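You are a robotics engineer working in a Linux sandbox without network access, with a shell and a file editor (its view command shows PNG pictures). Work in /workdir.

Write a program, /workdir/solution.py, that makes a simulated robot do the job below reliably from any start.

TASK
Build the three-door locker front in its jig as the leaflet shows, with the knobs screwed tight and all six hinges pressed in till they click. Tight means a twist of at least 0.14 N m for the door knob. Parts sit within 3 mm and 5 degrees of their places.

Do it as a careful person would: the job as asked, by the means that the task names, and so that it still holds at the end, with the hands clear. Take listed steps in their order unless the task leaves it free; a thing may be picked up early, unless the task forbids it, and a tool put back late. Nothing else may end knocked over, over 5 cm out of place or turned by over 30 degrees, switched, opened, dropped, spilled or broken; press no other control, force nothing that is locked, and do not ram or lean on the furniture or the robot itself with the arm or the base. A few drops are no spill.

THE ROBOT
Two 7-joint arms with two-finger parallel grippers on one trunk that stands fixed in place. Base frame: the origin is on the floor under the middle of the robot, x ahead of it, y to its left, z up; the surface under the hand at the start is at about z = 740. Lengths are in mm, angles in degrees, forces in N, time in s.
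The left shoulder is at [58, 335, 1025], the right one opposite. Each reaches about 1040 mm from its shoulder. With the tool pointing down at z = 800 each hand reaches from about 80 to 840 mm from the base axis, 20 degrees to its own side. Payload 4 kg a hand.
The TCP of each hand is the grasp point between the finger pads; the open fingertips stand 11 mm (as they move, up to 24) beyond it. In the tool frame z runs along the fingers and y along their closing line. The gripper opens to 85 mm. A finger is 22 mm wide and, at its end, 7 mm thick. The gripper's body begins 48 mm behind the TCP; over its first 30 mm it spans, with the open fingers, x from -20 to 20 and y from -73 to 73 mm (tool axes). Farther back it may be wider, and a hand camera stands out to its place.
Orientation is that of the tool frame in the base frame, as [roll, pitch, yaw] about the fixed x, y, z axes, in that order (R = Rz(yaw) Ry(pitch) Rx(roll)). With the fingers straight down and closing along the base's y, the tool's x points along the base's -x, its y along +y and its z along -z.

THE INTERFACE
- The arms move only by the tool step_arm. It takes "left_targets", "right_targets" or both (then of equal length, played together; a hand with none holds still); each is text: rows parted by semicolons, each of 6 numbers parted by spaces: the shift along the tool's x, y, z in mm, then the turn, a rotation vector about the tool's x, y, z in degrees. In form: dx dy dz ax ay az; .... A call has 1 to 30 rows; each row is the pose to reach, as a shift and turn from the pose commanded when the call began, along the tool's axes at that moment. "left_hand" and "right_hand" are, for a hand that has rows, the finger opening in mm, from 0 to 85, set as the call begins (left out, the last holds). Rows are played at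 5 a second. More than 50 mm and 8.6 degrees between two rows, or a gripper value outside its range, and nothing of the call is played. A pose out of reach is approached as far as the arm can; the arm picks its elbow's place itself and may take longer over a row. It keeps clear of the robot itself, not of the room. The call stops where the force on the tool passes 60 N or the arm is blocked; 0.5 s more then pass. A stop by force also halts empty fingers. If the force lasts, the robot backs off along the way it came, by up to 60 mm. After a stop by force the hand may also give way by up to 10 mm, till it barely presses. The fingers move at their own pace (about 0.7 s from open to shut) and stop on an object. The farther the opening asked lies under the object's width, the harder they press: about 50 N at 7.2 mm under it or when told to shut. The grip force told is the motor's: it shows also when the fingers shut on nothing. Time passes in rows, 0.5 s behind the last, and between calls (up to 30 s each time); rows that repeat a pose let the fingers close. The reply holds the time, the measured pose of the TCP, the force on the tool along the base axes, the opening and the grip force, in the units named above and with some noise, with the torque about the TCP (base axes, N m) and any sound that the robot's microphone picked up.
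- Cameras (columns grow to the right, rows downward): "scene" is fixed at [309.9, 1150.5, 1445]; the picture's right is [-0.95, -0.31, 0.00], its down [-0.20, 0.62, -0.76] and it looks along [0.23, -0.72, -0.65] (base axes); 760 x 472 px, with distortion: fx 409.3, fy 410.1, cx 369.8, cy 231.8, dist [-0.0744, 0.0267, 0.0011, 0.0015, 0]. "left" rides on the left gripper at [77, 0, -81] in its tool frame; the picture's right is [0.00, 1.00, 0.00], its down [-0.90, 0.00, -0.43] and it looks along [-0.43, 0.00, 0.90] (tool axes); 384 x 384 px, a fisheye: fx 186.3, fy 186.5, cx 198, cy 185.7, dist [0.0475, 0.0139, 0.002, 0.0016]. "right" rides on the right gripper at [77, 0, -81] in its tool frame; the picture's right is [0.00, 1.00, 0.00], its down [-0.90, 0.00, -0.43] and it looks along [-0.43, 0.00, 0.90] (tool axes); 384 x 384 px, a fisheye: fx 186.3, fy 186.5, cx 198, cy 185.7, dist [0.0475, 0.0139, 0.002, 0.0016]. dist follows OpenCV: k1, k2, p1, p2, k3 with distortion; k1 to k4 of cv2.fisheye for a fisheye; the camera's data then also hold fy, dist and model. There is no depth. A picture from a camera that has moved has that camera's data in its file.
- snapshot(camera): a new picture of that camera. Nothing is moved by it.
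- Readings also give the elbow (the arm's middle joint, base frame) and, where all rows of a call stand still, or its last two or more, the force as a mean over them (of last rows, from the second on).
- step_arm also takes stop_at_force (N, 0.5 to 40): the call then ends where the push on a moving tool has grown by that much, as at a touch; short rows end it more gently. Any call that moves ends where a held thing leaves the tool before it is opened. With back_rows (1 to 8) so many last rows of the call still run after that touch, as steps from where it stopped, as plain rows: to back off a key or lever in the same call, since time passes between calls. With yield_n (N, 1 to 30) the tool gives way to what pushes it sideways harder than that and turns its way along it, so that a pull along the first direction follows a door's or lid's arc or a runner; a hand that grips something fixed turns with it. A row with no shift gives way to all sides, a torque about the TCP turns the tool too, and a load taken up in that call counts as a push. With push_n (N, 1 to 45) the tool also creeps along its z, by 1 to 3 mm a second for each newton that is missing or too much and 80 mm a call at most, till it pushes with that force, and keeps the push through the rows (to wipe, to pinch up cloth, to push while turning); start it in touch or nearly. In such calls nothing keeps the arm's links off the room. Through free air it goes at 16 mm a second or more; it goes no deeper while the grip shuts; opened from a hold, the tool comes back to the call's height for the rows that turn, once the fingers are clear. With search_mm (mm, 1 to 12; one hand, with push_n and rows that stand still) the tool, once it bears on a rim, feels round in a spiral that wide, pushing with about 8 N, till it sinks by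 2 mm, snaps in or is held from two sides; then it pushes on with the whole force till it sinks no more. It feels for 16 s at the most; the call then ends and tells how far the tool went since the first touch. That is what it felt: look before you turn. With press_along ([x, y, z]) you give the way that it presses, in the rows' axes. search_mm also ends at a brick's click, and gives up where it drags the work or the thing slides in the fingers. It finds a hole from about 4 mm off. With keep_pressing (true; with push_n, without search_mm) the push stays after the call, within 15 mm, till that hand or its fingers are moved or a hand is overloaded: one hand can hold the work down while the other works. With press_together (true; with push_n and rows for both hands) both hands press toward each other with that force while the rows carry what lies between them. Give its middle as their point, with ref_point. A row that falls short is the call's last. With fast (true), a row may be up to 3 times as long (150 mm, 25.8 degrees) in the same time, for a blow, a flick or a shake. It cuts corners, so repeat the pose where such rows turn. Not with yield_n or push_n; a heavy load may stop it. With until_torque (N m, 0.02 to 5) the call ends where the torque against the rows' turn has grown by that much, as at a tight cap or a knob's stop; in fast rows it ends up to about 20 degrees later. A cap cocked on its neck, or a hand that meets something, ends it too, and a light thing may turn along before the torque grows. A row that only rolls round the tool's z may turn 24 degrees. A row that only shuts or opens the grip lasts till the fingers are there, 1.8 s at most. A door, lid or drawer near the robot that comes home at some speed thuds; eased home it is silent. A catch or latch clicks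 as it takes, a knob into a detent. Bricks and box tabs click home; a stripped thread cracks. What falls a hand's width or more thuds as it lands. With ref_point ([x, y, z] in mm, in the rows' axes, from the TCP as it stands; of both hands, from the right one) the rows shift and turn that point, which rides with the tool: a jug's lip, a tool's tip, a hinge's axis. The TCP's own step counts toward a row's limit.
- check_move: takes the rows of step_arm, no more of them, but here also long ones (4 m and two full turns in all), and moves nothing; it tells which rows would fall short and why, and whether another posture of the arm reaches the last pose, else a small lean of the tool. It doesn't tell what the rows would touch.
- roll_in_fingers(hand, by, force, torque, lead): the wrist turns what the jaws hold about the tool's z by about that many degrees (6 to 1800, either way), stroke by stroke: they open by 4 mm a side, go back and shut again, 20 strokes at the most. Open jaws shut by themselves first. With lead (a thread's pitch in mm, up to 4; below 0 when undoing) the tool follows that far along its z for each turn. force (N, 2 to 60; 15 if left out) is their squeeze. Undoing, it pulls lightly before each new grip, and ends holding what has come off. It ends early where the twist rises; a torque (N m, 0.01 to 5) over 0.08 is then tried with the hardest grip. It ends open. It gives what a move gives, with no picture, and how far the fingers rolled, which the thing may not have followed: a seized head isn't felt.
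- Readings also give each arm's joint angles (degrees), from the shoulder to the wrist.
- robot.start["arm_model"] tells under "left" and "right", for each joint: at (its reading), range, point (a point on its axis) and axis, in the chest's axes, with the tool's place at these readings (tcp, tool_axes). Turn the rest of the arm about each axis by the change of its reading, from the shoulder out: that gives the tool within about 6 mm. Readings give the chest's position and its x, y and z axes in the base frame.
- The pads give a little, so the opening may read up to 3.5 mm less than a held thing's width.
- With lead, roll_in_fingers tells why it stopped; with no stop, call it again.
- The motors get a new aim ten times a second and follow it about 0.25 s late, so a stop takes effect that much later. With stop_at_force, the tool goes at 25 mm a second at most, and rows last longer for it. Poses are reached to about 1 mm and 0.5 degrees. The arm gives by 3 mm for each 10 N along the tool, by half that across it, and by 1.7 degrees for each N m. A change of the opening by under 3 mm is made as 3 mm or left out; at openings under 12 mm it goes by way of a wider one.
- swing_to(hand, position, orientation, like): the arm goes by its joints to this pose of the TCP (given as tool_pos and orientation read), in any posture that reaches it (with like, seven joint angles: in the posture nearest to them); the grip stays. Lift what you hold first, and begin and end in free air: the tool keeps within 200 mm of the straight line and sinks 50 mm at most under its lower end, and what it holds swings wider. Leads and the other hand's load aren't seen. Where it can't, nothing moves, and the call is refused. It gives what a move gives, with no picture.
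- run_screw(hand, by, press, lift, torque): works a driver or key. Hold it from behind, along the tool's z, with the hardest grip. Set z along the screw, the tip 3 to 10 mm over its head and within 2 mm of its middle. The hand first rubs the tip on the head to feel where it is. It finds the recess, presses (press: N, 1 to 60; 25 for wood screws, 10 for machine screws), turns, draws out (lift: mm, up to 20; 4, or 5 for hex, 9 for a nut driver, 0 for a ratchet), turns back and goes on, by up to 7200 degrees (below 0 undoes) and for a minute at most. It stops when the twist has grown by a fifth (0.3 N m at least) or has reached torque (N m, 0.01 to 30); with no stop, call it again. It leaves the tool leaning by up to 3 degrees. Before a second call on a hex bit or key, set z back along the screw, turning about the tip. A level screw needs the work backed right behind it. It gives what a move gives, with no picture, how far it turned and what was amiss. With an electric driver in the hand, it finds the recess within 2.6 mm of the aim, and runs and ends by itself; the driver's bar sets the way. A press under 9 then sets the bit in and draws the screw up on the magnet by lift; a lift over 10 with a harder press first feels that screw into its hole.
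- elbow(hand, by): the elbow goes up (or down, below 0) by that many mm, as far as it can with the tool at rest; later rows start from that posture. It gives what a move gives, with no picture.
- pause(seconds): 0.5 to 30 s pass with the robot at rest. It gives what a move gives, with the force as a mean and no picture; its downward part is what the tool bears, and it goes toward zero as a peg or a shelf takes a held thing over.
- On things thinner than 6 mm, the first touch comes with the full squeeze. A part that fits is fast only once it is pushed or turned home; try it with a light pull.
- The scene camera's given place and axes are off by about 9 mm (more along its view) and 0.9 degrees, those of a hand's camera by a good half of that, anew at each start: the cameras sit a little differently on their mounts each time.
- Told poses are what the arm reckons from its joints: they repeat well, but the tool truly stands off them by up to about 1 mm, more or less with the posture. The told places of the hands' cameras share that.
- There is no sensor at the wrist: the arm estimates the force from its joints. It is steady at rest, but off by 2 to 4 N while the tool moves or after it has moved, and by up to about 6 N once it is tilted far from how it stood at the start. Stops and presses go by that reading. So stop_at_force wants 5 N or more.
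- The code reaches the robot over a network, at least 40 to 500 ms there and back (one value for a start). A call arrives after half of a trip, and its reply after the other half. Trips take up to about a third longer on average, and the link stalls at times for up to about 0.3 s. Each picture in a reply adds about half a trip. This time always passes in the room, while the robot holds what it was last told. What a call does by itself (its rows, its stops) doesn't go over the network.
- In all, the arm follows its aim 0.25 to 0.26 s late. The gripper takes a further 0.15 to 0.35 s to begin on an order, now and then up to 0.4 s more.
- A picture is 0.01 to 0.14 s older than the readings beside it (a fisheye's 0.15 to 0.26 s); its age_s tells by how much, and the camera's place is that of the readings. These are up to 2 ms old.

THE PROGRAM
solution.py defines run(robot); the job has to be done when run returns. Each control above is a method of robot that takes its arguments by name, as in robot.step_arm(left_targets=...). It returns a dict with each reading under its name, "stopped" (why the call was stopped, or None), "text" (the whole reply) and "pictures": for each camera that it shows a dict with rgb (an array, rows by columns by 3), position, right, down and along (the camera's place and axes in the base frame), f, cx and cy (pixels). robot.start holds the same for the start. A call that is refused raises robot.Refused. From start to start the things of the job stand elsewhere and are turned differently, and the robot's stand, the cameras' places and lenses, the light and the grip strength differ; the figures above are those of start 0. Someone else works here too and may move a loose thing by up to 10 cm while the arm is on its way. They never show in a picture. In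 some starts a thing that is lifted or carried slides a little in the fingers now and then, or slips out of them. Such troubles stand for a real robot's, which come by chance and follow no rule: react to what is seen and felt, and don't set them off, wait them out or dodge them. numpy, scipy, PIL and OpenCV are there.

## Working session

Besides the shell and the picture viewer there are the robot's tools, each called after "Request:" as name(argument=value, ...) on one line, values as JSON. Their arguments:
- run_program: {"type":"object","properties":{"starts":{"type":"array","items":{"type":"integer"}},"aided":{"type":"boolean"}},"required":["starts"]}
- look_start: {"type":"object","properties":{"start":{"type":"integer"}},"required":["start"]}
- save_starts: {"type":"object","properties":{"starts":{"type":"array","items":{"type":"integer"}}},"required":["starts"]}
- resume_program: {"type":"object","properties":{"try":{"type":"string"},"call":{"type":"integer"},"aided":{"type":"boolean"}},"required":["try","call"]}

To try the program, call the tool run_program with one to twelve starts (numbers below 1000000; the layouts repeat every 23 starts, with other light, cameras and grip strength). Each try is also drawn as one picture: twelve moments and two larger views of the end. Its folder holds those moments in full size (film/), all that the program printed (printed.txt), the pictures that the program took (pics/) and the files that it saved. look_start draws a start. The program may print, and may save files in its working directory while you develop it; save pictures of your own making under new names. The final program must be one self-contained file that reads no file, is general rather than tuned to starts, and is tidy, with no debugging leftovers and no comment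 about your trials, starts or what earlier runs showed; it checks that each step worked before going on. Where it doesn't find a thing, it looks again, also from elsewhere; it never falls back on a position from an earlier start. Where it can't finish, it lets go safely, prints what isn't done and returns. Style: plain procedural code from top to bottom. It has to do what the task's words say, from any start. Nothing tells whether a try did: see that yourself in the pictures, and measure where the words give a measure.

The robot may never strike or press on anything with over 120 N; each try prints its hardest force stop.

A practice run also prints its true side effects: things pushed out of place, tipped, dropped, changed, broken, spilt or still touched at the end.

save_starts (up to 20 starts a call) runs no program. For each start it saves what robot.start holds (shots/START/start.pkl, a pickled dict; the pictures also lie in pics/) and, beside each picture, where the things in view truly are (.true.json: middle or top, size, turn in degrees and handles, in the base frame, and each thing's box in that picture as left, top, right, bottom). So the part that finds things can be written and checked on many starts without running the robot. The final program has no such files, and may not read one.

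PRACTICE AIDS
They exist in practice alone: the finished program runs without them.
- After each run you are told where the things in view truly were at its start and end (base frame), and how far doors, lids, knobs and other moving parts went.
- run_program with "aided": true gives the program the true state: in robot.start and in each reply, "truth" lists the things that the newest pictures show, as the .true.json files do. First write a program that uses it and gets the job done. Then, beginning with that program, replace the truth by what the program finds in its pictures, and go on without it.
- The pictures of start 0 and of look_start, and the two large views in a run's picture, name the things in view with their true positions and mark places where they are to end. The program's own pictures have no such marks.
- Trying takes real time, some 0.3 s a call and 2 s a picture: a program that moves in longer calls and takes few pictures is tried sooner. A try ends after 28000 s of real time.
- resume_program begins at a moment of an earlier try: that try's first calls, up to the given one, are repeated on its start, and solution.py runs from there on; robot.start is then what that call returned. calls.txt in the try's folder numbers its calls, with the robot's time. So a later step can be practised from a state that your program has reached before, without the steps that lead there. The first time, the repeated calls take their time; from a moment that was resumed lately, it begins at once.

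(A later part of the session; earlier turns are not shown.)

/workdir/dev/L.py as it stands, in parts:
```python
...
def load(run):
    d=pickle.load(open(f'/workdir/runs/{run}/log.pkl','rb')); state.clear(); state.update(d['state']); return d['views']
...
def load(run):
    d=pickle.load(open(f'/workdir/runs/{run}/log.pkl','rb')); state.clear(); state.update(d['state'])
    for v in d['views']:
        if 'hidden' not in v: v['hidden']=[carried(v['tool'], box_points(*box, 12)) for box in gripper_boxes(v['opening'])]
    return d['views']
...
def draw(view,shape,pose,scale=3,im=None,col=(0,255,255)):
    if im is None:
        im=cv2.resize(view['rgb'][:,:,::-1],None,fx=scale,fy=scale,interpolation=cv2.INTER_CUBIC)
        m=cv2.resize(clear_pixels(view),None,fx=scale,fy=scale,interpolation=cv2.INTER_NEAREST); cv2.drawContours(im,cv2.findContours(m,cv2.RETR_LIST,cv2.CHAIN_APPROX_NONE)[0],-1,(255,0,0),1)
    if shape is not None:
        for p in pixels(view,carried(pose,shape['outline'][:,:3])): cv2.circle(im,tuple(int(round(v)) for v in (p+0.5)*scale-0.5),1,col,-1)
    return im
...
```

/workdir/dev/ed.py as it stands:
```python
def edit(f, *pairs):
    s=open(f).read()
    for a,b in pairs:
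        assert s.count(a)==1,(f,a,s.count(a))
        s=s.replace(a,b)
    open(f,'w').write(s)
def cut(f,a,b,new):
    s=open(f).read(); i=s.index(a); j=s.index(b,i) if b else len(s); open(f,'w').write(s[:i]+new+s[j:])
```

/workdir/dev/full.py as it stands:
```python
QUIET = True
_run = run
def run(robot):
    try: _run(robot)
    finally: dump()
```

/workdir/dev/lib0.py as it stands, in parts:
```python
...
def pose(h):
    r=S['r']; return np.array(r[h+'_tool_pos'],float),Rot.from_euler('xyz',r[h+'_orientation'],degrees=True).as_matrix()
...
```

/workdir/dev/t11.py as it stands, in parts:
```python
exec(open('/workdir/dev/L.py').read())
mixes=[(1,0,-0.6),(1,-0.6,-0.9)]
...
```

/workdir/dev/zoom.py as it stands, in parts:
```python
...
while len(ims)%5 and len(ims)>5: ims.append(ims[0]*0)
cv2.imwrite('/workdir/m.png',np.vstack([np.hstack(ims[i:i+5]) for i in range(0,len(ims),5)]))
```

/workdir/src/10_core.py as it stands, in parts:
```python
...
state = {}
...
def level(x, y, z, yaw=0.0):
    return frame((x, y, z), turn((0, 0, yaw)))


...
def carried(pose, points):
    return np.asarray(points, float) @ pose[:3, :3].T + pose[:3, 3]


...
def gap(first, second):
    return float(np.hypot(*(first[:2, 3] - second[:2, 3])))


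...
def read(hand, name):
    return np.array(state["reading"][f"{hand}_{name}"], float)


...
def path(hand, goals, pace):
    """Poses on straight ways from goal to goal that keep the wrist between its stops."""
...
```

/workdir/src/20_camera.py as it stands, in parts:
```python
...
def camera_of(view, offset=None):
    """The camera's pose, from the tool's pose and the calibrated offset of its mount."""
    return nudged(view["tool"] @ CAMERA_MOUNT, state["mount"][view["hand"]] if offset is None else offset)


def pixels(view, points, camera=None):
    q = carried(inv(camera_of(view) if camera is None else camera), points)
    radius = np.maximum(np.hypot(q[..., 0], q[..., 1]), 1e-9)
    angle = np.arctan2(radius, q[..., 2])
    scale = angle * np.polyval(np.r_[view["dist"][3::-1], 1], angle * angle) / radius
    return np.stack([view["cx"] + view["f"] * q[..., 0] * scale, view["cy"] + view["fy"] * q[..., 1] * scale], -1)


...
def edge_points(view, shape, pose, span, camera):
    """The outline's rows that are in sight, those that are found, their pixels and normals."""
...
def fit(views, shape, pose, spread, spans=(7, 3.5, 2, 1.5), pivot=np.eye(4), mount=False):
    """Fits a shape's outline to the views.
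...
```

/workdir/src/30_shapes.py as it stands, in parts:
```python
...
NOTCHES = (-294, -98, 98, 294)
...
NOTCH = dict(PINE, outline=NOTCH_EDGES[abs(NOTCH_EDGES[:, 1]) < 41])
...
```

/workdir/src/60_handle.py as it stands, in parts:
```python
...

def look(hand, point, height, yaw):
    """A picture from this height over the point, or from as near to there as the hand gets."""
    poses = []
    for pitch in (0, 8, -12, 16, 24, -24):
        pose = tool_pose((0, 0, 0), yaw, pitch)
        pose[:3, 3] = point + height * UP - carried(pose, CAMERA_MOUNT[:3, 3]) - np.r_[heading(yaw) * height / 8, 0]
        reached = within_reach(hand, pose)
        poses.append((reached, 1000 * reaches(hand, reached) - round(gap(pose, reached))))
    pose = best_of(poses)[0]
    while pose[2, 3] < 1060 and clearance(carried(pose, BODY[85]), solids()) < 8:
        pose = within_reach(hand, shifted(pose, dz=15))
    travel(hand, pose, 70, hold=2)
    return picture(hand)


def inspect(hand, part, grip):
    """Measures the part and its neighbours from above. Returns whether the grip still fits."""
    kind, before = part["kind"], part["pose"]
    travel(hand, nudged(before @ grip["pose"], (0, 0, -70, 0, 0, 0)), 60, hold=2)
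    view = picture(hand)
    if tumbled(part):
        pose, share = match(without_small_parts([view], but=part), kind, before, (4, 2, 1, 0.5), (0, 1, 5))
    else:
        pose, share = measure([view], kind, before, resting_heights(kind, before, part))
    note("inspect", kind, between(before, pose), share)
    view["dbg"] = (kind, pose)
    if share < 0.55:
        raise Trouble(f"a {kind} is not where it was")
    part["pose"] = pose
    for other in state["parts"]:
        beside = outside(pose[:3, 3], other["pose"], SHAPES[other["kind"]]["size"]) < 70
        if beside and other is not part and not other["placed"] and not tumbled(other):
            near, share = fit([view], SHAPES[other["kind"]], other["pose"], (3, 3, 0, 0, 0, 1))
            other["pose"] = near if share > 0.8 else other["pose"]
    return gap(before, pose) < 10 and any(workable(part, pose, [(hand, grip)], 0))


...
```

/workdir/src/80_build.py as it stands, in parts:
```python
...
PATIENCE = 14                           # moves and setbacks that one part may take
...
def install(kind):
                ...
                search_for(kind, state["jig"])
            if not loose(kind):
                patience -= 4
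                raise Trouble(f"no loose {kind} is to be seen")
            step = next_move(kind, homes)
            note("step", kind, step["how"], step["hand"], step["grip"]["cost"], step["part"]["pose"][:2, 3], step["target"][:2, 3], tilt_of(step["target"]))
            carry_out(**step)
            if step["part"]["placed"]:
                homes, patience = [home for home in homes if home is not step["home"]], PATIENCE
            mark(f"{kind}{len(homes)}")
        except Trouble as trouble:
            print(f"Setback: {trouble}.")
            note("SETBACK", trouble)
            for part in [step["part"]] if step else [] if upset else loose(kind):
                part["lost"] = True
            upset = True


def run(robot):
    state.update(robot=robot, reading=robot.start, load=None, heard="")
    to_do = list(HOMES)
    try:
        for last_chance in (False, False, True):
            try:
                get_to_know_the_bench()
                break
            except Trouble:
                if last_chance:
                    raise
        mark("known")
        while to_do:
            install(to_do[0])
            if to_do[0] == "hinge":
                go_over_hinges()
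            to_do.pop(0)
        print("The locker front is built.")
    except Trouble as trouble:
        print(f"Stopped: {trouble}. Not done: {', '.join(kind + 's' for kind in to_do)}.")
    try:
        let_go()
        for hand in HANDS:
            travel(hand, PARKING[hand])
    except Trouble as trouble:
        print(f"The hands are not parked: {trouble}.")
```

```bash
cd /workdir; grep "mark " runs/022*/notes.txt runs/017*/notes.txt | awk '$NF<0.7' | cut -c1-120; cat > dev/t10.py <<'EOF'
exec(open('/workdir/dev/L.py').read())
ims=[]
for run,n in [a.split(':') for a in sys.argv[1:]]:
    V=load(run); v=V[int(n)]
    y=min(NOTCHES,key=lambda y:gap(state['jig']@level(0,y,0),camera_of(v)))
    for x in (-93,93):
        p,sh=fit([v],NOTCH,state['jig']@level(x,y,18),(3,3,0,0,0,0),(4,2.5,1.5,1.5))
        im=draw(v,None,None,5); s,f,at,nn=edge_points(v,NOTCH,p,1.5,camera_of(v))
        for q in pixels(v,carried(p,s[:,:3])): cv2.circle(im,tuple(int(round(q)) for q in (q+.5)*5-.5),1,(0,0,255),-1)
        for q in at: cv2.circle(im,tuple(int(round(q)) for q in (q+.5)*5-.5),1,(0,160,0),-1)
        c=(pixels(v,p[:3,3])*5).astype(int); im=cv2.copyMakeBorder(im,300,300,300,300,0); ims.append(im[c[1]+50:c[1]+550,c[0]+50:c[0]+550])
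        print(run,n,x,round(sh,2),[(int((s[:,7]==g).sum()),int((f[:,7]==g).sum())) for g in range(3)])
cv2.imwrite('/workdir/m.png',np.hstack(ims[:3]))
EOF
python3 dev/t10.py $(grep -l "v44\] mark \[93.    0.66" runs/022*/notes.txt | cut -d/ -f2):44 $(grep -l "v44\] mark \[93.    0.66" runs/022*/notes.txt | cut -d/ -f2):32
```

```text
runs/022_start11/notes.txt:[91 t155 v32] mark [93.    0.34] 0.59
runs/022_start11/notes.txt:[111 t191 v37] mark [93.    0.98] 0.60
runs/022_start11/notes.txt:[145 t266 v44] mark [93.    0.66] 0.58
runs/022_start11/notes.txt:[189 t349 v53] mark [93.    0.76] 0.61
runs/022_start13/notes.txt:[242 t389 v79] mark [93.   -0.02] 0.62
runs/022_start13/notes.txt:[263 t418 v86] mark [93.   -0.26] 0.62
runs/017_start0/notes.txt:[130 t218 v42] mark [93.   -1.26] 0.60
runs/017_start11/notes.txt:[91 t159 v32] mark [93.    0.78] 0.59
runs/017_start11/notes.txt:[111 t194 v37] mark [93.    0.92] 0.59
runs/017_start11/notes.txt:[146 t262 v44] mark [93.    0.29] 0.61
runs/017_start2/notes.txt:[178 t318 v52] mark [93.    0.04] 0.60
runs/017_start3/notes.txt:[133 t251 v42] mark [93.   -0.38] 0.61
runs/017_start6/notes.txt:[90 t163 v31] mark [93.    0.47] 0.59
runs/017_start6/notes.txt:[109 t192 v36] mark [93.    0.14] 0.58
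runs/017_start6/notes.txt:[162 t292 v48] mark [93.   0.3] 0.59
runs/017_start9/notes.txt:[94 t208 v32] mark [93.   -0.08] 0.60
runs/017_start9/notes.txt:[106 t235 v35] mark [93.    0.13] 0.62
runs/017_start9/notes.txt:[126 t271 v40] mark [93.   -0.22] 0.59
runs/017_start9/notes.txt:[145 t306 v45] mark [93.  -0.1] 0.62
runs/017_start9/notes.txt:[165 t347 v50] mark [93.   -0.51] 0.57
022_start11 44 -93 0.89 [(14, 14), (0, 0), (24, 23)]
022_start11 44 93 0.58 [(0, 0), (0, 0), (20, 20)]
022_start11 32 -93 0.97 [(14, 14), (0, 0), (24, 24)]
022_start11 32 93 0.59 [(0, 0), (0, 0), (19, 19)]
```

View /workdir/m.png

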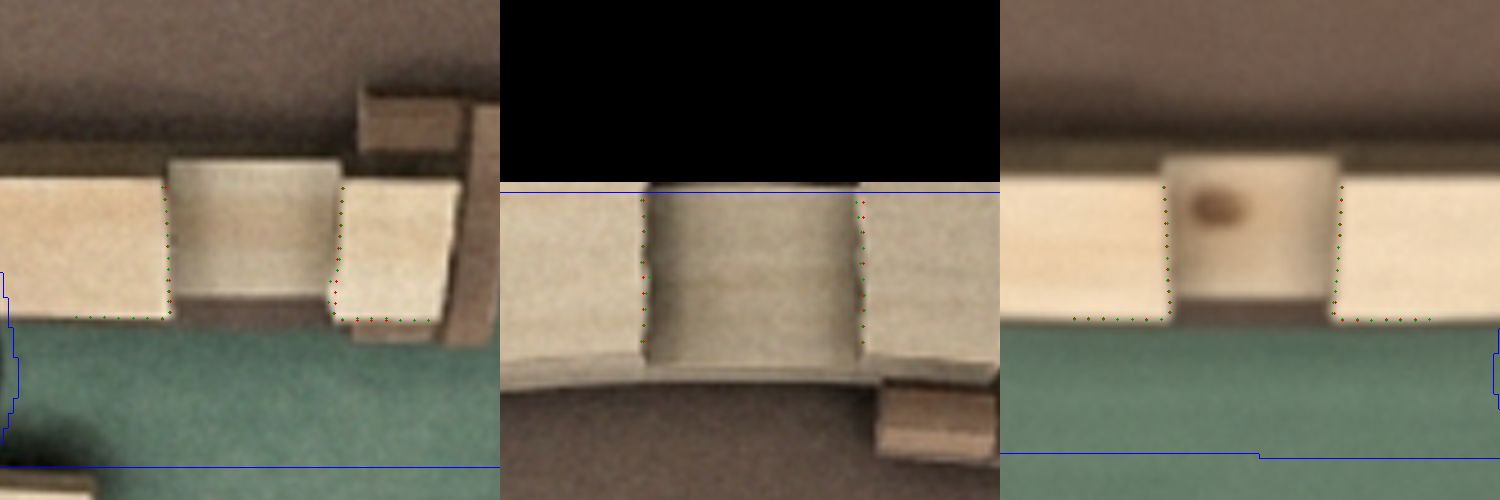

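```bash
cd /workdir; cat > /tmp/p4.py <<'EOF'
import sys; sys.path.insert(0,'/workdir/dev')
from ed import *
edit('src/60_handle.py',('''def look(hand, point, height, yaw):
    """A picture from this height over the point, or from as near to there as the hand gets."""
    poses = []
''','''def step_back():
    """How much farther off to look from, so that a look after a setback is not the same again."""
    return 20 * (state["setbacks"] % 3)


def look(hand, point, height, yaw):
    """A picture from this height over the point, or from as near to there as the hand gets."""
    poses, height = [], height + step_back()
'''),('(0, 0, -70, 0, 0, 0)','(0, 0, -70 - step_back(), 0, 0, 0)'))
edit('src/80_build.py',('''                homes, patience = [home for home in homes if home is not step["home"]], PATIENCE
''','''                homes, patience = [home for home in homes if home is not step["home"]], PATIENCE
                state["setbacks"] = 0
'''),('''            upset = True
''','''            state["setbacks"] += 1
            upset = True
'''),('load=None, heard="")','load=None, heard="", setbacks=0)'))
EOF
python3 /tmp/p4.py; cat > dev/names.py <<'EOF'
"names.py file: undefined / unused global names"
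import sys,ast,builtins,symtable
s=open(sys.argv[1]).read(); t=symtable.symtable(s,'s','exec')
top={x.get_name() for x in t.get_symbols() if x.is_assigned() or x.is_imported() or x.is_namespace()}
used=set()
def walk(t):
    for x in t.get_symbols():
        if x.is_referenced() and (x.is_global() or t.get_type()=='module'):
            used.add(x.get_name())
            if x.get_name() not in top and not hasattr(builtins,x.get_name()): print('undefined',x.get_name(),'in',t.get_name())
        if t.get_type()=='function' and x.is_local() and not x.is_referenced() and x.get_name() not in('_','.0') and not any(x.get_name() in c.get_frees() for c in t.get_children() if c.get_type()=='function'): print('unused local',x.get_name(),'in',t.get_name())
    for c in t.get_children(): walk(c)
walk(t); print('unused',sorted(top-used))
EOF
cat src/*.py > /tmp/all.py; python3 dev/names.py /tmp/all.py | sort | uniq | grep -v "undefined \(note\|mark\|rep\) "; python3 dev/mk.py dev/full.py
```

```text
unused ['DOOR_HOLE_X', 'grips_of', 'hand_points', 'presses_of', 'run', 'turning_grips_of']
unused local agreeing in fit
unused local axes in set_down
unused local but in without_small_parts
unused local corners in box_edges
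unused local depth in grips_of
unused local dx in straight_edge
unused local dy in straight_edge
unused local floor in match_any_rest
unused local height in look_down_on
unused local in_sight in fit
unused local k in genexpr
unused local kind in loose
unused local kind in presses_of
unused local normals in round_edges
unused local pieces in without_small_parts
unused local placed in errors
unused local placed in fit
unused local pose in alike
unused local radius in round_edges
unused local roll in grips_of
unused local sign in box_edges
unused local sign in round_edges
unused local sign in straight_edge
unused local spot in set_down
unused local step in box_points
unused local swell in errors
unused local x in rings
unused local yaw in look_down_on
```

Request:
run_program(starts=[12,14,15,16,18,19,20,21,22,40,30,33])

```text
start 12: the program ran to its end; ended at 1519 s after 491 calls; force stops 0; side effects: none; picture: runs/023_start12/film.png
truly, at the start (base frame, mm): plain rail middle [284.0, 121.0, 749.0], turned -90.0 degrees; drilled rail middle [382.0, 144.0, 749.0], turned -91.0 degrees; stile middle [754.0, 565.0, 749.0], turned 180.0 degrees; stile middle [720.0, 303.0, 749.0], turned 5.0 degrees; stile middle [713.0, 27.0, 749.0], turned 1.0 degrees; stile middle [811.0, -171.0, 749.0], turned 103.0 degrees; locker door middle [380.0, 638.0, 777.0], turned -88.0 degrees; locker door middle [570.0, 638.0, 777.0], turned -93.0 degrees; locker door middle [540.0, -318.0, 777.0], turned -88.0 degrees; door knob middle [649.0, -218.0, 753.0], turned -91.0 degrees; door knob middle [653.0, -292.0, 753.0], turned -60.0 degrees; door knob middle [749.0, -396.0, 753.0], turned -109.0 degrees; knock-in hinge middle [325.0, -256.0, 755.0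], turned -90.0 degrees; knock-in hinge middle [325.0, -318.0, 755.0], turned -90.0 degrees; knock-in hinge middle [325.0, -380.0, 755.0], turned -90.0 degrees; knock-in hinge middle [399.0, -256.0, 755.0], turned -90.0 degrees
truly, at the end (base frame, mm): plain rail middle [457.0, 160.0, 758.0], turned -90.0 degrees; drilled rail middle [643.0, 160.0, 758.0], turned -90.0 degrees; stile middle [549.0, 454.0, 758.0], turned 90.0 degrees; stile middle [549.0, 258.0, 758.0], turned 90.0 degrees; stile middle [550.0, 62.0, 758.0], turned 90.0 degrees; stile middle [550.0, -134.0, 758.0], turned 90.0 degrees; locker door middle [550.0, 356.0, 763.0], turned -90.0 degrees; locker door middle [550.0, 160.0, 763.0], turned -90.0 degrees; locker door middle [550.0, -36.0, 763.0], turned -90.0 degrees; door knob middle [504.0, 356.0, 780.0], turned -101.0 degrees; door knob middle [504.0, -36.0, 780.0], turned -59.0 degrees; door knob middle [504.0, 160.0, 780.0], turned -113.0 degrees; knock-in hinge middle [625.0, 404.0, 768.0], turned -89.0 degrees; knock-in hinge middle [625.0, 308.0, 768.0], turned -89.0 degrees; knock-in hinge middle [625.0, 12.0, 768.0], turned -90.0 degrees; knock-in hinge middle [625.0, 208.0, 768.0], turned -89.0 degrees
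The locker front is built.

start 14: the program ran to its end; ended at 1663 s after 506 calls; force stops 0; side effects: none; picture: runs/023_start14/film.png
truly, at the start (base frame, mm): plain rail middle [299.0, 214.0, 749.0], turned -91.0 degrees; drilled rail middle [384.0, 208.0, 749.0], turned 89.0 degrees; stile middle [831.0, 651.0, 749.0], turned 56.0 degrees; stile middle [832.0, 513.0, 749.0], turned 104.0 degrees; stile middle [710.0, 97.0, 749.0], turned -2.0 degrees; stile middle [805.0, -208.0, 749.0], turned 21.0 degrees; locker door middle [380.0, 688.0, 777.0], turned -88.0 degrees; locker door middle [570.0, 688.0, 777.0], turned -93.0 degrees; locker door middle [540.0, -268.0, 777.0], turned -88.0 degrees; door knob middle [708.0, -134.0, 753.0], turned -80.0 degrees; door knob middle [697.0, -216.0, 753.0], turned -110.0 degrees; door knob middle [673.0, -293.0, 753.0], turned -113.0 degrees; knock-in hinge middle [325.0, -206.0, 755.0], turned -90.0 degrees; knock-in hinge middle [325.0, -268.0, 755.0], turned -90.0 degrees; knock-in hinge middle [325.0, -330.0, 755.0], turned -90.0 degrees; knock-in hinge middle [399.0, -206.0, 755.0], turned -90.0 degrees
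truly, at the end (base frame, mm): plain rail middle [457.0, 210.0, 758.0], turned -90.0 degrees; drilled rail middle [643.0, 210.0, 758.0], turned -90.0 degrees; stile middle [549.0, 505.0, 758.0], turned 90.0 degrees; stile middle [550.0, 308.0, 758.0], turned 90.0 degrees; stile middle [549.0, 112.0, 758.0], turned 90.0 degrees; stile middle [550.0, -84.0, 758.0], turned -90.0 degrees; locker door middle [550.0, 210.0, 763.0], turned -90.0 degrees; locker door middle [550.0, 406.0, 763.0], turned -90.0 degrees; locker door middle [550.0, 14.0, 763.0], turned -90.0 degrees; door knob middle [504.0, 210.0, 780.0], turned -80.0 degrees; door knob middle [504.0, 406.0, 780.0], turned -110.0 degrees; door knob middle [504.0, 14.0, 780.0], turned -111.0 degrees; knock-in hinge middle [625.0, 454.0, 768.0], turned -90.0 degrees; knock-in hinge middle [625.0, 358.0, 768.0], turned -91.0 degrees; knock-in hinge middle [625.0, 258.0, 768.0], turned -89.0 degrees; knock-in hinge middle [625.0, 162.0, 768.0], turned -90.0 degrees
The locker front is built.

start 15: the program ran to its end; ended at 1608 s after 503 calls; force stops 0; side effects: none; picture: runs/023_start15/film.png
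truly, at the start (base frame, mm): plain rail middle [290.0, 327.0, 749.0], turned -90.0 degrees; drilled rail middle [380.0, 319.0, 749.0], turned -88.0 degrees; stile middle [769.0, 678.0, 749.0], turned -134.0 degrees; stile middle [730.0, 433.0, 749.0], turned -4.0 degrees; stile middle [722.0, 185.0, 749.0], turned -3.0 degrees; stile middle [814.0, -9.0, 749.0], turned 69.0 degrees; locker door middle [380.0, 788.0, 777.0], turned -88.0 degrees; locker door middle [570.0, 788.0, 777.0], turned -93.0 degrees; locker door middle [540.0, -168.0, 777.0], turned -88.0 degrees; door knob middle [751.0, -124.0, 753.0], turned -77.0 degrees; door knob middle [739.0, -176.0, 753.0], turned -68.0 degrees; door knob middle [747.0, -254.0, 753.0], turned -86.0 degrees; knock-in hinge middle [325.0, -106.0, 755.0], turned -90.0 degrees; knock-in hinge middle [325.0, -168.0, 755.0], turned -90.0 degrees; knock-in hinge middle [325.0, -230.0, 755.0], turned -90.0 degrees; knock-in hinge middle [399.0, -106.0, 755.0], turned -90.0 degrees
truly, at the end (base frame, mm): plain rail middle [457.0, 310.0, 758.0], turned -90.0 degrees; drilled rail middle [643.0, 310.0, 758.0], turned -90.0 degrees; stile middle [550.0, 605.0, 758.0], turned -90.0 degrees; stile middle [550.0, 408.0, 758.0], turned -90.0 degrees; stile middle [550.0, 212.0, 758.0], turned 90.0 degrees; stile middle [549.0, 16.0, 758.0], turned 90.0 degrees; locker door middle [550.0, 310.0, 763.0], turned -90.0 degrees; locker door middle [550.0, 506.0, 763.0], turned -90.0 degrees; locker door middle [550.0, 114.0, 763.0], turned -90.0 degrees; door knob middle [504.0, 506.0, 780.0], turned -76.0 degrees; door knob middle [504.0, 311.0, 780.0], turned -67.0 degrees; knock-in hinge middle [625.0, 458.0, 768.0],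 turned -90.0 degrees; knock-in hinge middle [625.0, 358.0, 768.0], turned -90.0 degrees; knock-in hinge middle [625.0, 554.0, 768.0], turned -91.0 degrees; knock-in hinge middle [625.0, 262.0, 768.0], turned -91.0 degrees; knock-in hinge middle [625.0, 162.0, 768.0], turned -90.0 degrees
The locker front is built.

start 16: the program ran to its end; ended at 1501 s after 496 calls; force stops 0; side effects: none; picture: runs/023_start16/film.png
truly, at the start (base frame, mm): plain rail middle [349.0, 200.0, 749.0], turned -88.0 degrees; drilled rail middle [434.0, 248.0, 749.0], turned -87.0 degrees; stile middle [811.0, 584.0, 749.0], turned 160.0 degrees; stile middle [765.0, 336.0, 749.0], turned -8.0 degrees; stile middle [781.0, 37.0, 749.0], turned 5.0 degrees; stile middle [829.0, -242.0, 749.0], turned -31.0 degrees; locker door middle [430.0, 688.0, 777.0], turned -88.0 degrees; locker door middle [620.0, 688.0, 777.0], turned -93.0 degrees; locker door middle [590.0, -268.0, 777.0], turned -88.0 degrees; door knob middle [714.0, -168.0, 753.0], turned -65.0 degrees; door knob middle [718.0, -259.0, 753.0], turned -45.0 degrees; door knob middle [711.0, -340.0, 753.0], turned -112.0 degrees; knock-in hinge middle [375.0, -206.0, 755.0], turned -90.0 degrees; knock-in hinge middle [375.0, -268.0, 755.0], turned -90.0 degrees; knock-in hinge middle [375.0, -330.0, 755.0], turned -90.0 degrees; knock-in hinge middle [449.0, -206.0, 755.0], turned -90.0 degrees
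truly, at the end (base frame, mm): plain rail middle [507.0, 211.0, 758.0], turned -90.0 degrees; drilled rail middle [693.0, 210.0, 758.0], turned -90.0 degrees; stile middle [600.0, 505.0, 758.0], turned 90.0 degrees; stile middle [600.0, 308.0, 758.0], turned -90.0 degrees; stile middle [600.0, -84.0, 758.0], turned 90.0 degrees; stile middle [600.0, 112.0, 758.0], turned -90.0 degrees; locker door middle [601.0, 211.0, 763.0], turned -90.0 degrees; locker door middle [600.0, 407.0, 763.0], turned -90.0 degrees; locker door middle [600.0, 15.0, 763.0], turned -90.0 degrees; door knob middle [554.0, 407.0, 780.0], turned -65.0 degrees; door knob middle [555.0, 211.0, 780.0], turned -45.0 degrees; door knob middle [554.0, 14.0, 780.0], turned -112.0 degrees; knock-in hinge middle [675.0, 358.0, 768.0], turned -90.0 degrees; knock-in hinge middle [675.0, 454.0, 768.0], turned -90.0 degrees; knock-in hinge middle [675.0, 62.0, 768.0], turned -90.0 degrees; knock-in hinge middle [675.0, 258.0, 768.0], turned -89.0 degrees
The locker front is built.

start 18: the program ran to its end; ended at 1642 s after 535 calls; force stops 1, the hardest at 60 N; side effects: none; picture: runs/023_start18/film.png
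truly, at the start (base frame, mm): plain rail middle [300.0, 299.0, 749.0], turned -88.0 degrees; drilled rail middle [396.0, 241.0, 749.0], turned -90.0 degrees; stile middle [855.0, 659.0, 749.0], turned 18.0 degrees; stile middle [749.0, 379.0, 749.0], turned -6.0 degrees; stile middle [724.0, 107.0, 749.0], turned 2.0 degrees; stile middle [729.0, -210.0, 749.0], turned -175.0 degrees; locker door middle [380.0, 738.0, 777.0], turned -88.0 degrees; locker door middle [570.0, 738.0, 777.0], turned -93.0 degrees; locker door middle [540.0, -218.0, 777.0], turned -88.0 degrees; door knob middle [661.0, -154.0, 753.0], turned -76.0 degrees; door knob middle [651.0, -208.0, 753.0], turned -89.0 degrees; door knob middle [662.0, -271.0, 753.0], turned -156.0 degrees; knock-in hinge middle [325.0, -156.0, 755.0], turned -90.0 degrees; knock-in hinge middle [325.0, -218.0, 755.0], turned -90.0 degrees; knock-in hinge middle [325.0, -280.0, 755.0], turned -90.0 degrees; knock-in hinge middle [399.0, -156.0, 755.0], turned -90.0 degrees
truly, at the end (base frame, mm): plain rail middle [456.0, 261.0, 758.0], turned -90.0 degrees; drilled rail middle [643.0, 261.0, 758.0], turned -90.0 degrees; stile middle [549.0, 555.0, 758.0], turned -90.0 degrees; stile middle [550.0, 358.0, 758.0], turned -90.0 degrees; stile middle [550.0, 162.0, 758.0], turned 90.0 degrees; stile middle [550.0, -34.0, 758.0], turned -90.0 degrees; locker door middle [550.0, 260.0, 763.0], turned -90.0 degrees; locker door middle [550.0, 456.0, 763.0], turned -90.0 degrees; locker door middle [550.0, 65.0, 764.0], turned -90.0 degrees; door knob middle [504.0, 456.0, 780.0], turned -74.0 degrees; door knob middle [504.0, 260.0, 780.0], turned -89.0 degrees; door knob middle [504.0, 65.0, 780.0], turned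 -154.0 degrees; knock-in hinge middle [625.0, 408.0, 768.0], turned -89.0 degrees; knock-in hinge middle [625.0, 504.0, 768.0], turned -90.0 degrees; knock-in hinge middle [625.0, 308.0, 768.0], turned -90.0 degrees; knock-in hinge middle [625.0, 212.0, 768.0], turned -90.0 degrees
Setback: a knob does not get tight.
The locker front is built.

start 19: the program ran to its end; ended at 1968 s after 723 calls; force stops 0; side effects: none; picture: runs/023_start19/film.png
truly, at the start (base frame, mm): plain rail middle [309.0, 225.0, 749.0], turned -92.0 degrees; drilled rail middle [389.0, 244.0, 749.0], turned -87.0 degrees; stile middle [724.0, 716.0, 749.0], turned -9.0 degrees; stile middle [729.0, 379.0, 749.0], turned -14.0 degrees; stile middle [744.0, 140.0, 749.0], turned -16.0 degrees; stile middle [788.0, -128.0, 749.0], turned -45.0 degrees; locker door middle [380.0, 738.0, 777.0], turned -88.0 degrees; locker door middle [570.0, 738.0, 777.0], turned -93.0 degrees; locker door middle [540.0, -218.0, 777.0], turned -88.0 degrees; door knob middle [656.0, -118.0, 753.0], turned -122.0 degrees; door knob middle [651.0, -191.0, 753.0], turned 162.0 degrees; door knob middle [685.0, -290.0, 753.0], turned -81.0 degrees; knock-in hinge middle [325.0, -156.0, 755.0], turned -90.0 degrees; knock-in hinge middle [325.0, -218.0, 755.0], turned -90.0 degrees; knock-in hinge middle [325.0, -280.0, 755.0], turned -90.0 degrees; knock-in hinge middle [399.0, -156.0, 755.0], turned -90.0 degrees
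truly, at the end (base frame, mm): plain rail middle [456.0, 261.0, 758.0], turned -90.0 degrees; drilled rail middle [643.0, 260.0, 758.0], turned -90.0 degrees; stile middle [549.0, 555.0, 758.0], turned -90.0 degrees; stile middle [550.0, 358.0, 758.0], turned -90.0 degrees; stile middle [550.0, 162.0, 758.0], turned -90.0 degrees; stile middle [550.0, -34.0, 758.0], turned -90.0 degrees; locker door middle [550.0, 261.0, 763.0], turned -90.0 degrees; locker door middle [550.0, 456.0, 763.0], turned -90.0 degrees; locker door middle [550.0, 64.0, 763.0], turned -90.0 degrees; door knob middle [504.0, 456.0, 780.0], turned -122.0 degrees; door knob middle [504.0, 64.0, 780.0], turned 163.0 degrees; door knob middle [504.0, 261.0, 780.0], turned -79.0 degrees; knock-in hinge middle [625.0, 408.0, 768.0], turned -89.0 degrees; knock-in hinge middle [625.0, 112.0, 768.0], turned -90.0 degrees; knock-in hinge middle [625.0, 16.0, 768.0], turned -91.0 degrees; knock-in hinge middle [625.0, 308.0, 768.0], turned -90.0 degrees
Setback: the right hand did not get where it was sent (stopped in row 9 (right hand): the held thing left the tool; the commanded pose is now the measured one).
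Setback: a hinge does not go into its place.
Setback: the fingers missed a hinge.
Setback: a hinge is not where it was.
Setback: a hinge is not where it was.
Setback: the fingers missed a hinge.
Setback: the fingers missed a hinge.
Setback: a hinge is not where it was.
Setback: the fingers missed a hinge.
Setback: the fingers missed a hinge.
Setback: the fingers missed a hinge.
Setback: the fingers missed a hinge.
Setback: the fingers missed a hinge.
Setback: the fingers missed a hinge.
Setback: the fingers missed a hinge.
Stopped: 1 of the 6 hinges could not be fitted. Not done: hinges.

start 20: the simulator could not run this start; take another

start 21: the program ran to its end; ended at 898 s after 366 calls; force stops 0; side effects: none; picture: runs/023_start21/film.png
truly, at the start (base frame, mm): plain rail middle [281.0, 481.0, 749.0], turned -88.0 degrees; drilled rail middle [371.0, 266.0, 749.0], turned -89.0 degrees; stile middle [780.0, 619.0, 749.0], turned -123.0 degrees; stile middle [715.0, 397.0, 749.0], turned -5.0 degrees; stile middle [705.0, 128.0, 749.0], turned 5.0 degrees; stile middle [826.0, -80.0, 749.0], turned 30.0 degrees; locker door middle [380.0, 738.0, 777.0], turned -88.0 degrees; locker door middle [570.0, 738.0, 777.0], turned -93.0 degrees; locker door middle [540.0, -218.0, 777.0], turned -88.0 degrees; door knob middle [723.0, -88.0, 753.0], turned -87.0 degrees; door knob middle [666.0, -119.0, 753.0], turned -73.0 degrees; door knob middle [707.0, -174.0, 753.0], turned -102.0 degrees; knock-in hinge middle [325.0, -156.0, 755.0], turned -90.0 degrees; knock-in hinge middle [325.0, -218.0, 755.0], turned -90.0 degrees; knock-in hinge middle [325.0, -280.0, 755.0], turned -90.0 degrees; knock-in hinge middle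 [399.0, -156.0, 755.0], turned -90.0 degrees
truly, at the end (base frame, mm): plain rail middle [457.0, 260.0, 758.0], turned -90.0 degrees; drilled rail middle [643.0, 261.0, 758.0], turned -90.0 degrees; stile middle [550.0, 554.0, 758.0], turned -90.0 degrees; stile middle [550.0, 359.0, 758.0], turned -90.0 degrees; stile middle [549.0, 163.0, 758.0], turned 90.0 degrees; stile middle [550.0, -34.0, 758.0], turned 90.0 degrees; locker door middle [550.0, 261.0, 764.0], turned -90.0 degrees; locker door middle [550.0, 457.0, 764.0], turned -90.0 degrees; locker door middle [550.0, 65.0, 763.0], turned -89.0 degrees; door knob middle [723.0, -88.0, 753.0], turned -87.0 degrees; door knob middle [504.0, 65.0, 780.0], turned -71.0 degrees; door knob middle [322.0, 46.0, 753.0], turned -58.0 degrees; knock-in hinge middle [325.0, -156.0, 755.0], turned -90.0 degrees; knock-in hinge middle [325.0, -218.0, 755.0], turned -90.0 degrees; knock-in hinge middle [325.0, -280.0, 755.0], turned -90.0 degrees; knock-in hinge middle [399.0, -156.0, 755.0], turned -90.0 degrees
Setback: the right hand did not get where it was sent (stopped in row 10 (right hand): the held thing left the tool; the commanded pose is now the measured one).
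Setback: the fingers met something at a knob.
Setback: the right hand did not get where it was sent (out of reach).
Setback: the fingers met something at a knob.
Setback: the fingers met something at a knob.
Setback: the fingers met something at a knob.
Stopped: 2 of the 3 knobs could not be fitted. Not done: knobs, hinges.

start 22: the program ran to its end; ended at 1707 s after 513 calls; force stops 0; side effects: none; picture: runs/023_start22/film.png
truly, at the start (base frame, mm): plain rail middle [251.0, 144.0, 749.0], turned -91.0 degrees; drilled rail middle [337.0, 128.0, 749.0], turned -88.0 degrees; stile middle [686.0, 635.0, 749.0], turned -153.0 degrees; stile middle [677.0, 352.0, 749.0], turned 11.0 degrees; stile middle [662.0, 98.0, 749.0], turned -13.0 degrees; stile middle [736.0, -235.0, 749.0], turned 152.0 degrees; locker door middle [330.0, 638.0, 777.0], turned -88.0 degrees; locker door middle [520.0, 638.0, 777.0], turned -93.0 degrees; locker door middle [490.0, -318.0, 777.0], turned -88.0 degrees; door knob middle [631.0, -258.0, 753.0], turned -96.0 degrees; door knob middle [626.0, -313.0, 753.0], turned -98.0 degrees; door knob middle [651.0, -399.0, 753.0], turned -74.0 degrees; knock-in hinge middle [275.0, -256.0, 755.0], turned -90.0 degrees; knock-in hinge middle [275.0, -318.0, 755.0], turned -90.0 degrees; knock-in hinge middle [275.0, -380.0, 755.0], turned -90.0 degrees; knock-in hinge middle [349.0, -256.0, 755.0], turned -90.0 degrees
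truly, at the end (base frame, mm): plain rail middle [407.0, 160.0, 758.0], turned -90.0 degrees; drilled rail middle [593.0, 160.0, 758.0], turned -90.0 degrees; stile middle [500.0, 454.0, 758.0], turned -90.0 degrees; stile middle [500.0, 258.0, 758.0], turned 90.0 degrees; stile middle [500.0, 62.0, 758.0], turned -90.0 degrees; stile middle [499.0, -134.0, 758.0], turned 90.0 degrees; locker door middle [500.0, 356.0, 763.0], turned -90.0 degrees; locker door middle [500.0, 160.0, 763.0], turned -90.0 degrees; locker door middle [500.0, -36.0, 763.0], turned -90.0 degrees; door knob middle [454.0, 356.0, 780.0], turned -94.0 degrees; door knob middle [454.0, -36.0, 780.0], turned -98.0 degrees; door knob middle [454.0, 160.0, 780.0], turned -73.0 degrees; knock-in hinge middle [575.0, 404.0, 768.0], turned -89.0 degrees; knock-in hinge middle [575.0, 308.0, 768.0], turned -91.0 degrees; knock-in hinge middle [575.0, 112.0, 768.0], turned -91.0 degrees; knock-in hinge middle [575.0, 208.0, 768.0], turned -89.0 degrees
Setback: the jig's edges are not to be seen.
Setback: a knob does not get tight.
The locker front is built.

start 40: the program ran to its end; ended at 1803 s after 605 calls; force stops 0; side effects: none; picture: runs/023_start40/film.png
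truly, at the start (base frame, mm): plain rail middle [419.0, 185.0, 749.0], turned -90.0 degrees; drilled rail middle [491.0, 120.0, 749.0], turned -88.0 degrees; stile middle [890.0, 539.0, 749.0], turned -74.0 degrees; stile middle [855.0, 335.0, 749.0], turned -2.0 degrees; stile middle [973.0, -185.0, 749.0], turned -8.0 degrees; stile middle [845.0, -199.0, 749.0], turned 13.0 degrees; locker door middle [480.0, 638.0, 777.0], turned -88.0 degrees; locker door middle [670.0, 638.0, 777.0], turned -93.0 degrees; locker door middle [640.0, -318.0, 777.0], turned -88.0 degrees; door knob middle [750.0, -245.0, 753.0], turned 21.0 degrees; door knob middle [766.0, -324.0, 753.0], turned -94.0 degrees; door knob middle [734.0, -434.0, 753.0], turned -86.0 degrees; knock-in hinge middle [425.0, -256.0, 755.0], turned -90.0 degrees; knock-in hinge middle [425.0, -318.0, 755.0], turned -90.0 degrees; knock-in hinge middle [425.0, -380.0, 755.0], turned -90.0 degrees; knock-in hinge middle [499.0, -256.0, 755.0], turned -90.0 degrees
truly, at the end (base frame, mm): plain rail middle [557.0, 161.0, 758.0], turned -90.0 degrees; drilled rail middle [743.0, 160.0, 758.0], turned -90.0 degrees; stile middle [650.0, 455.0, 758.0], turned -90.0 degrees; stile middle [649.0, 258.0, 758.0], turned 90.0 degrees; stile middle [650.0, -134.0, 758.0], turned -90.0 degrees; stile middle [649.0, 63.0, 758.0], turned 90.0 degrees; locker door middle [650.0, 357.0, 763.0], turned -90.0 degrees; locker door middle [650.0, 161.0, 764.0], turned -90.0 degrees; locker door middle [651.0, -35.0, 763.0], turned -90.0 degrees; door knob middle [604.0, 357.0, 780.0], turned 23.0 degrees; door knob middle [604.0, 161.0, 780.0], turned -93.0 degrees; door knob middle [605.0, -35.0, 780.0], turned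 -85.0 degrees; knock-in hinge middle [725.0, 404.0, 768.0], turned -89.0 degrees; knock-in hinge middle [725.0, 308.0, 768.0], turned -91.0 degrees; knock-in hinge middle [725.0, -84.0, 768.0], turned -90.0 degrees; knock-in hinge middle [725.0, 208.0, 768.0], turned -90.0 degrees
Setback: a stile slipped out of the fingers.
Setback: the right hand did not get where it was sent (stopped in row 1 (right hand): the held thing left the tool; the commanded pose is now the measured one).
The locker front is built.

start 30: the simulator could not run this start; take another

start 33: the simulator could not run this start; take another
```

```bash
cd /workdir; cat > dev/ctx.sh <<'EOF'
#!/bin/bash
# ctx.sh RUN from to : notes and moves interleaved
( sed -E 's/^\[([0-9]+) /\1.5 [/' runs/$1/notes.txt | grep -v "FAILED MOVE\| goal \[" ; [ -z "$4" ] && sed -E 's/ r[0-9]+ J\[.*\] F/ F/; s/; the commanded pose.*//' runs/$1/moves.txt ) | awk -v a=$2 -v b=$3 '$1+0>=a && $1+0<=b' | sort -s -n -k1,1 | sed 's/  */ /g' | cut -c1-${W:-170}
EOF
chmod +x dev/ctx.sh; grep -n "SETBACK" runs/023_start{18,22,21,19}/notes.txt | cut -c1-100; grep -h "roll" runs/023_start{18,22}/notes.txt | sed 's/roll .*w 8\?[0-9.]*//' | cut -c1-260
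```

```text
runs/023_start18/notes.txt:134:[303 t889 v79] SETBACK a knob does not get tight
runs/023_start22/notes.txt:31:[72 t143 v27] SETBACK the jig's edges are not to be seen
runs/023_start22/notes.txt:139:[311 t1157 v81] SETBACK a knob does not get tight
runs/023_start21/notes.txt:114:[256 t626 v70] SETBACK the right hand did not get where it was sent (
runs/023_start21/notes.txt:118:[270 t653 v75] SETBACK the fingers met something at a knob
runs/023_start21/notes.txt:131:[293 t726 v83] SETBACK the right hand did not get where it was sent (
runs/023_start21/notes.txt:139:[311 t778 v90] SETBACK the fingers met something at a knob
runs/023_start21/notes.txt:143:[325 t805 v95] SETBACK the fingers met something at a knob
runs/023_start21/notes.txt:147:[339 t834 v100] SETBACK the fingers met something at a knob
runs/023_start19/notes.txt:144:[323 t1161 v79] SETBACK the right hand did not get where it was sent 
runs/023_start19/notes.txt:204:[459 t1459 v104] SETBACK a hinge does not go into its place
runs/023_start19/notes.txt:224:[505 t1559 v114] SETBACK the fingers missed a hinge
runs/023_start19/notes.txt:230:[521 t1594 v120] SETBACK a hinge is not where it was
runs/023_start19/notes.txt:236:[535 t1626 v126] SETBACK a hinge is not where it was
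runs/023_start19/notes.txt:248:[571 t1709 v137] SETBACK the fingers missed a hinge
runs/023_start19/notes.txt:255:[588 t1738 v143] SETBACK the fingers missed a hinge
runs/023_start19/notes.txt:261:[602 t1760 v149] SETBACK a hinge is not where it was
runs/023_start19/notes.txt:268:[617 t1785 v155] SETBACK the fingers missed a hinge
runs/023_start19/notes.txt:275:[634 t1813 v161] SETBACK the fingers missed a hinge
runs/023_start19/notes.txt:282:[651 t1843 v167] SETBACK the fingers missed a hinge
runs/023_start19/notes.txt:289:[668 t1872 v173] SETBACK the fingers missed a hinge
runs/023_start19/notes.txt:296:[685 t1902 v179] SETBACK the fingers missed a hinge
runs/023_start19/notes.txt:303:[702 t1932 v185] SETBACK the fingers missed a hinge
runs/023_start19/notes.txt:310:[719 t1961 v191] SETBACK the fingers missed a hinge
[267 t583 v75]  ['fingers rolled: 830.0', 'strokes: 6']
[268 t644 v75]  ['fingers rolled: 720.0', 'strokes: 5']
[269 t710 v75]  ['fingers rolled: 605.0', 'strokes: 6', 'stopped: the twist at the wrist rose to the torque asked for']
[298 t845 v79]  ['fingers rolled: 910.0', 'strokes: 6']
[299 t878 v79] the measured one', 'fingers rolled: 360.0', 'strokes: 3']
[300 t881 v79]  ['stops so far: 1, the hardest at 60 N', 'fingers rolled: 0.0', 'strokes: 0', 'stopped: the jaws are shut, and hold nothing']
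[301 t884 v79]  ['stops so far: 1, the hardest at 60 N', 'fingers rolled: 0.0', 'strokes: 0', 'stopped: the jaws are shut, and hold nothing']
[302 t887 v79]  ['stops so far: 1, the hardest at 60 N', 'fingers rolled: 0.0', 'strokes: 0', 'stopped: the jaws are shut, and hold nothing']
[303 t889 v79]  ['stops so far: 1, the hardest at 60 N', 'fingers rolled: 0.0', 'strokes: 0', 'stopped: the jaws are shut, and hold nothing']
[321 t999 v84]  ['stops so far: 1, the hardest at 60 N', 'fingers rolled: 876.0', 'strokes: 7', 'stopped: the twist at the wrist rose to the torque asked for']
[350 t1132 v88]  ['stops so far: 1, the hardest at 60 N', 'fingers rolled: 880.0', 'strokes: 6']
[351 t1193 v88]  ['stops so far: 1, the hardest at 60 N', 'fingers rolled: 720.0', 'strokes: 5']
[352 t1258 v88]  ['stops so far: 1, the hardest at 60 N', 'fingers rolled: 553.0', 'strokes: 6', 'stopped: the twist at the wrist rose to the torque asked for']
[255 t581 v74]  ['fingers rolled: 860.0', 'strokes: 6']
[256 t642 v74]  ['fingers rolled: 720.0', 'strokes: 5']
[257 t709 v74]  ['fingers rolled: 585.0', 'strokes: 6', 'stopped: the twist at the wrist rose to the torque asked for']
[275 t827 v77]  ['fingers rolled: 850.0', 'strokes: 6']
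[276 t902 v77]  ['fingers rolled: 900.0', 'strokes: 6']
[277 t956 v77]  ['fingers rolled: 399.0', 'strokes: 5', 'stopped: the twist at the wrist rose to the torque asked for']
[306 t1099 v81]  ['fingers rolled: 900.0', 'strokes: 6']
[307 t1147 v81]  ['fingers rolled: 360.0', 'strokes: 3', 'stopped: the grip shut on nothing']
[308 t1149 v81]  ['fingers rolled: 0.0', 'strokes: 0', 'stopped: the jaws are shut, and hold nothing']
[309 t1152 v81]  ['fingers rolled: 0.0', 'strokes: 0', 'stopped: the jaws are shut, and hold nothing']
[310 t1154 v81]  ['fingers rolled: 0.0', 'strokes: 0', 'stopped: the jaws are shut, and hold nothing']
[311 t1157 v81]  ['fingers rolled: 0.0', 'strokes: 0', 'stopped: the jaws are shut, and hold nothing']
[327 t1258 v86]  ['fingers rolled: 888.0', 'strokes: 7', 'stopped: the twist at the wrist rose to the torque asked for']
```

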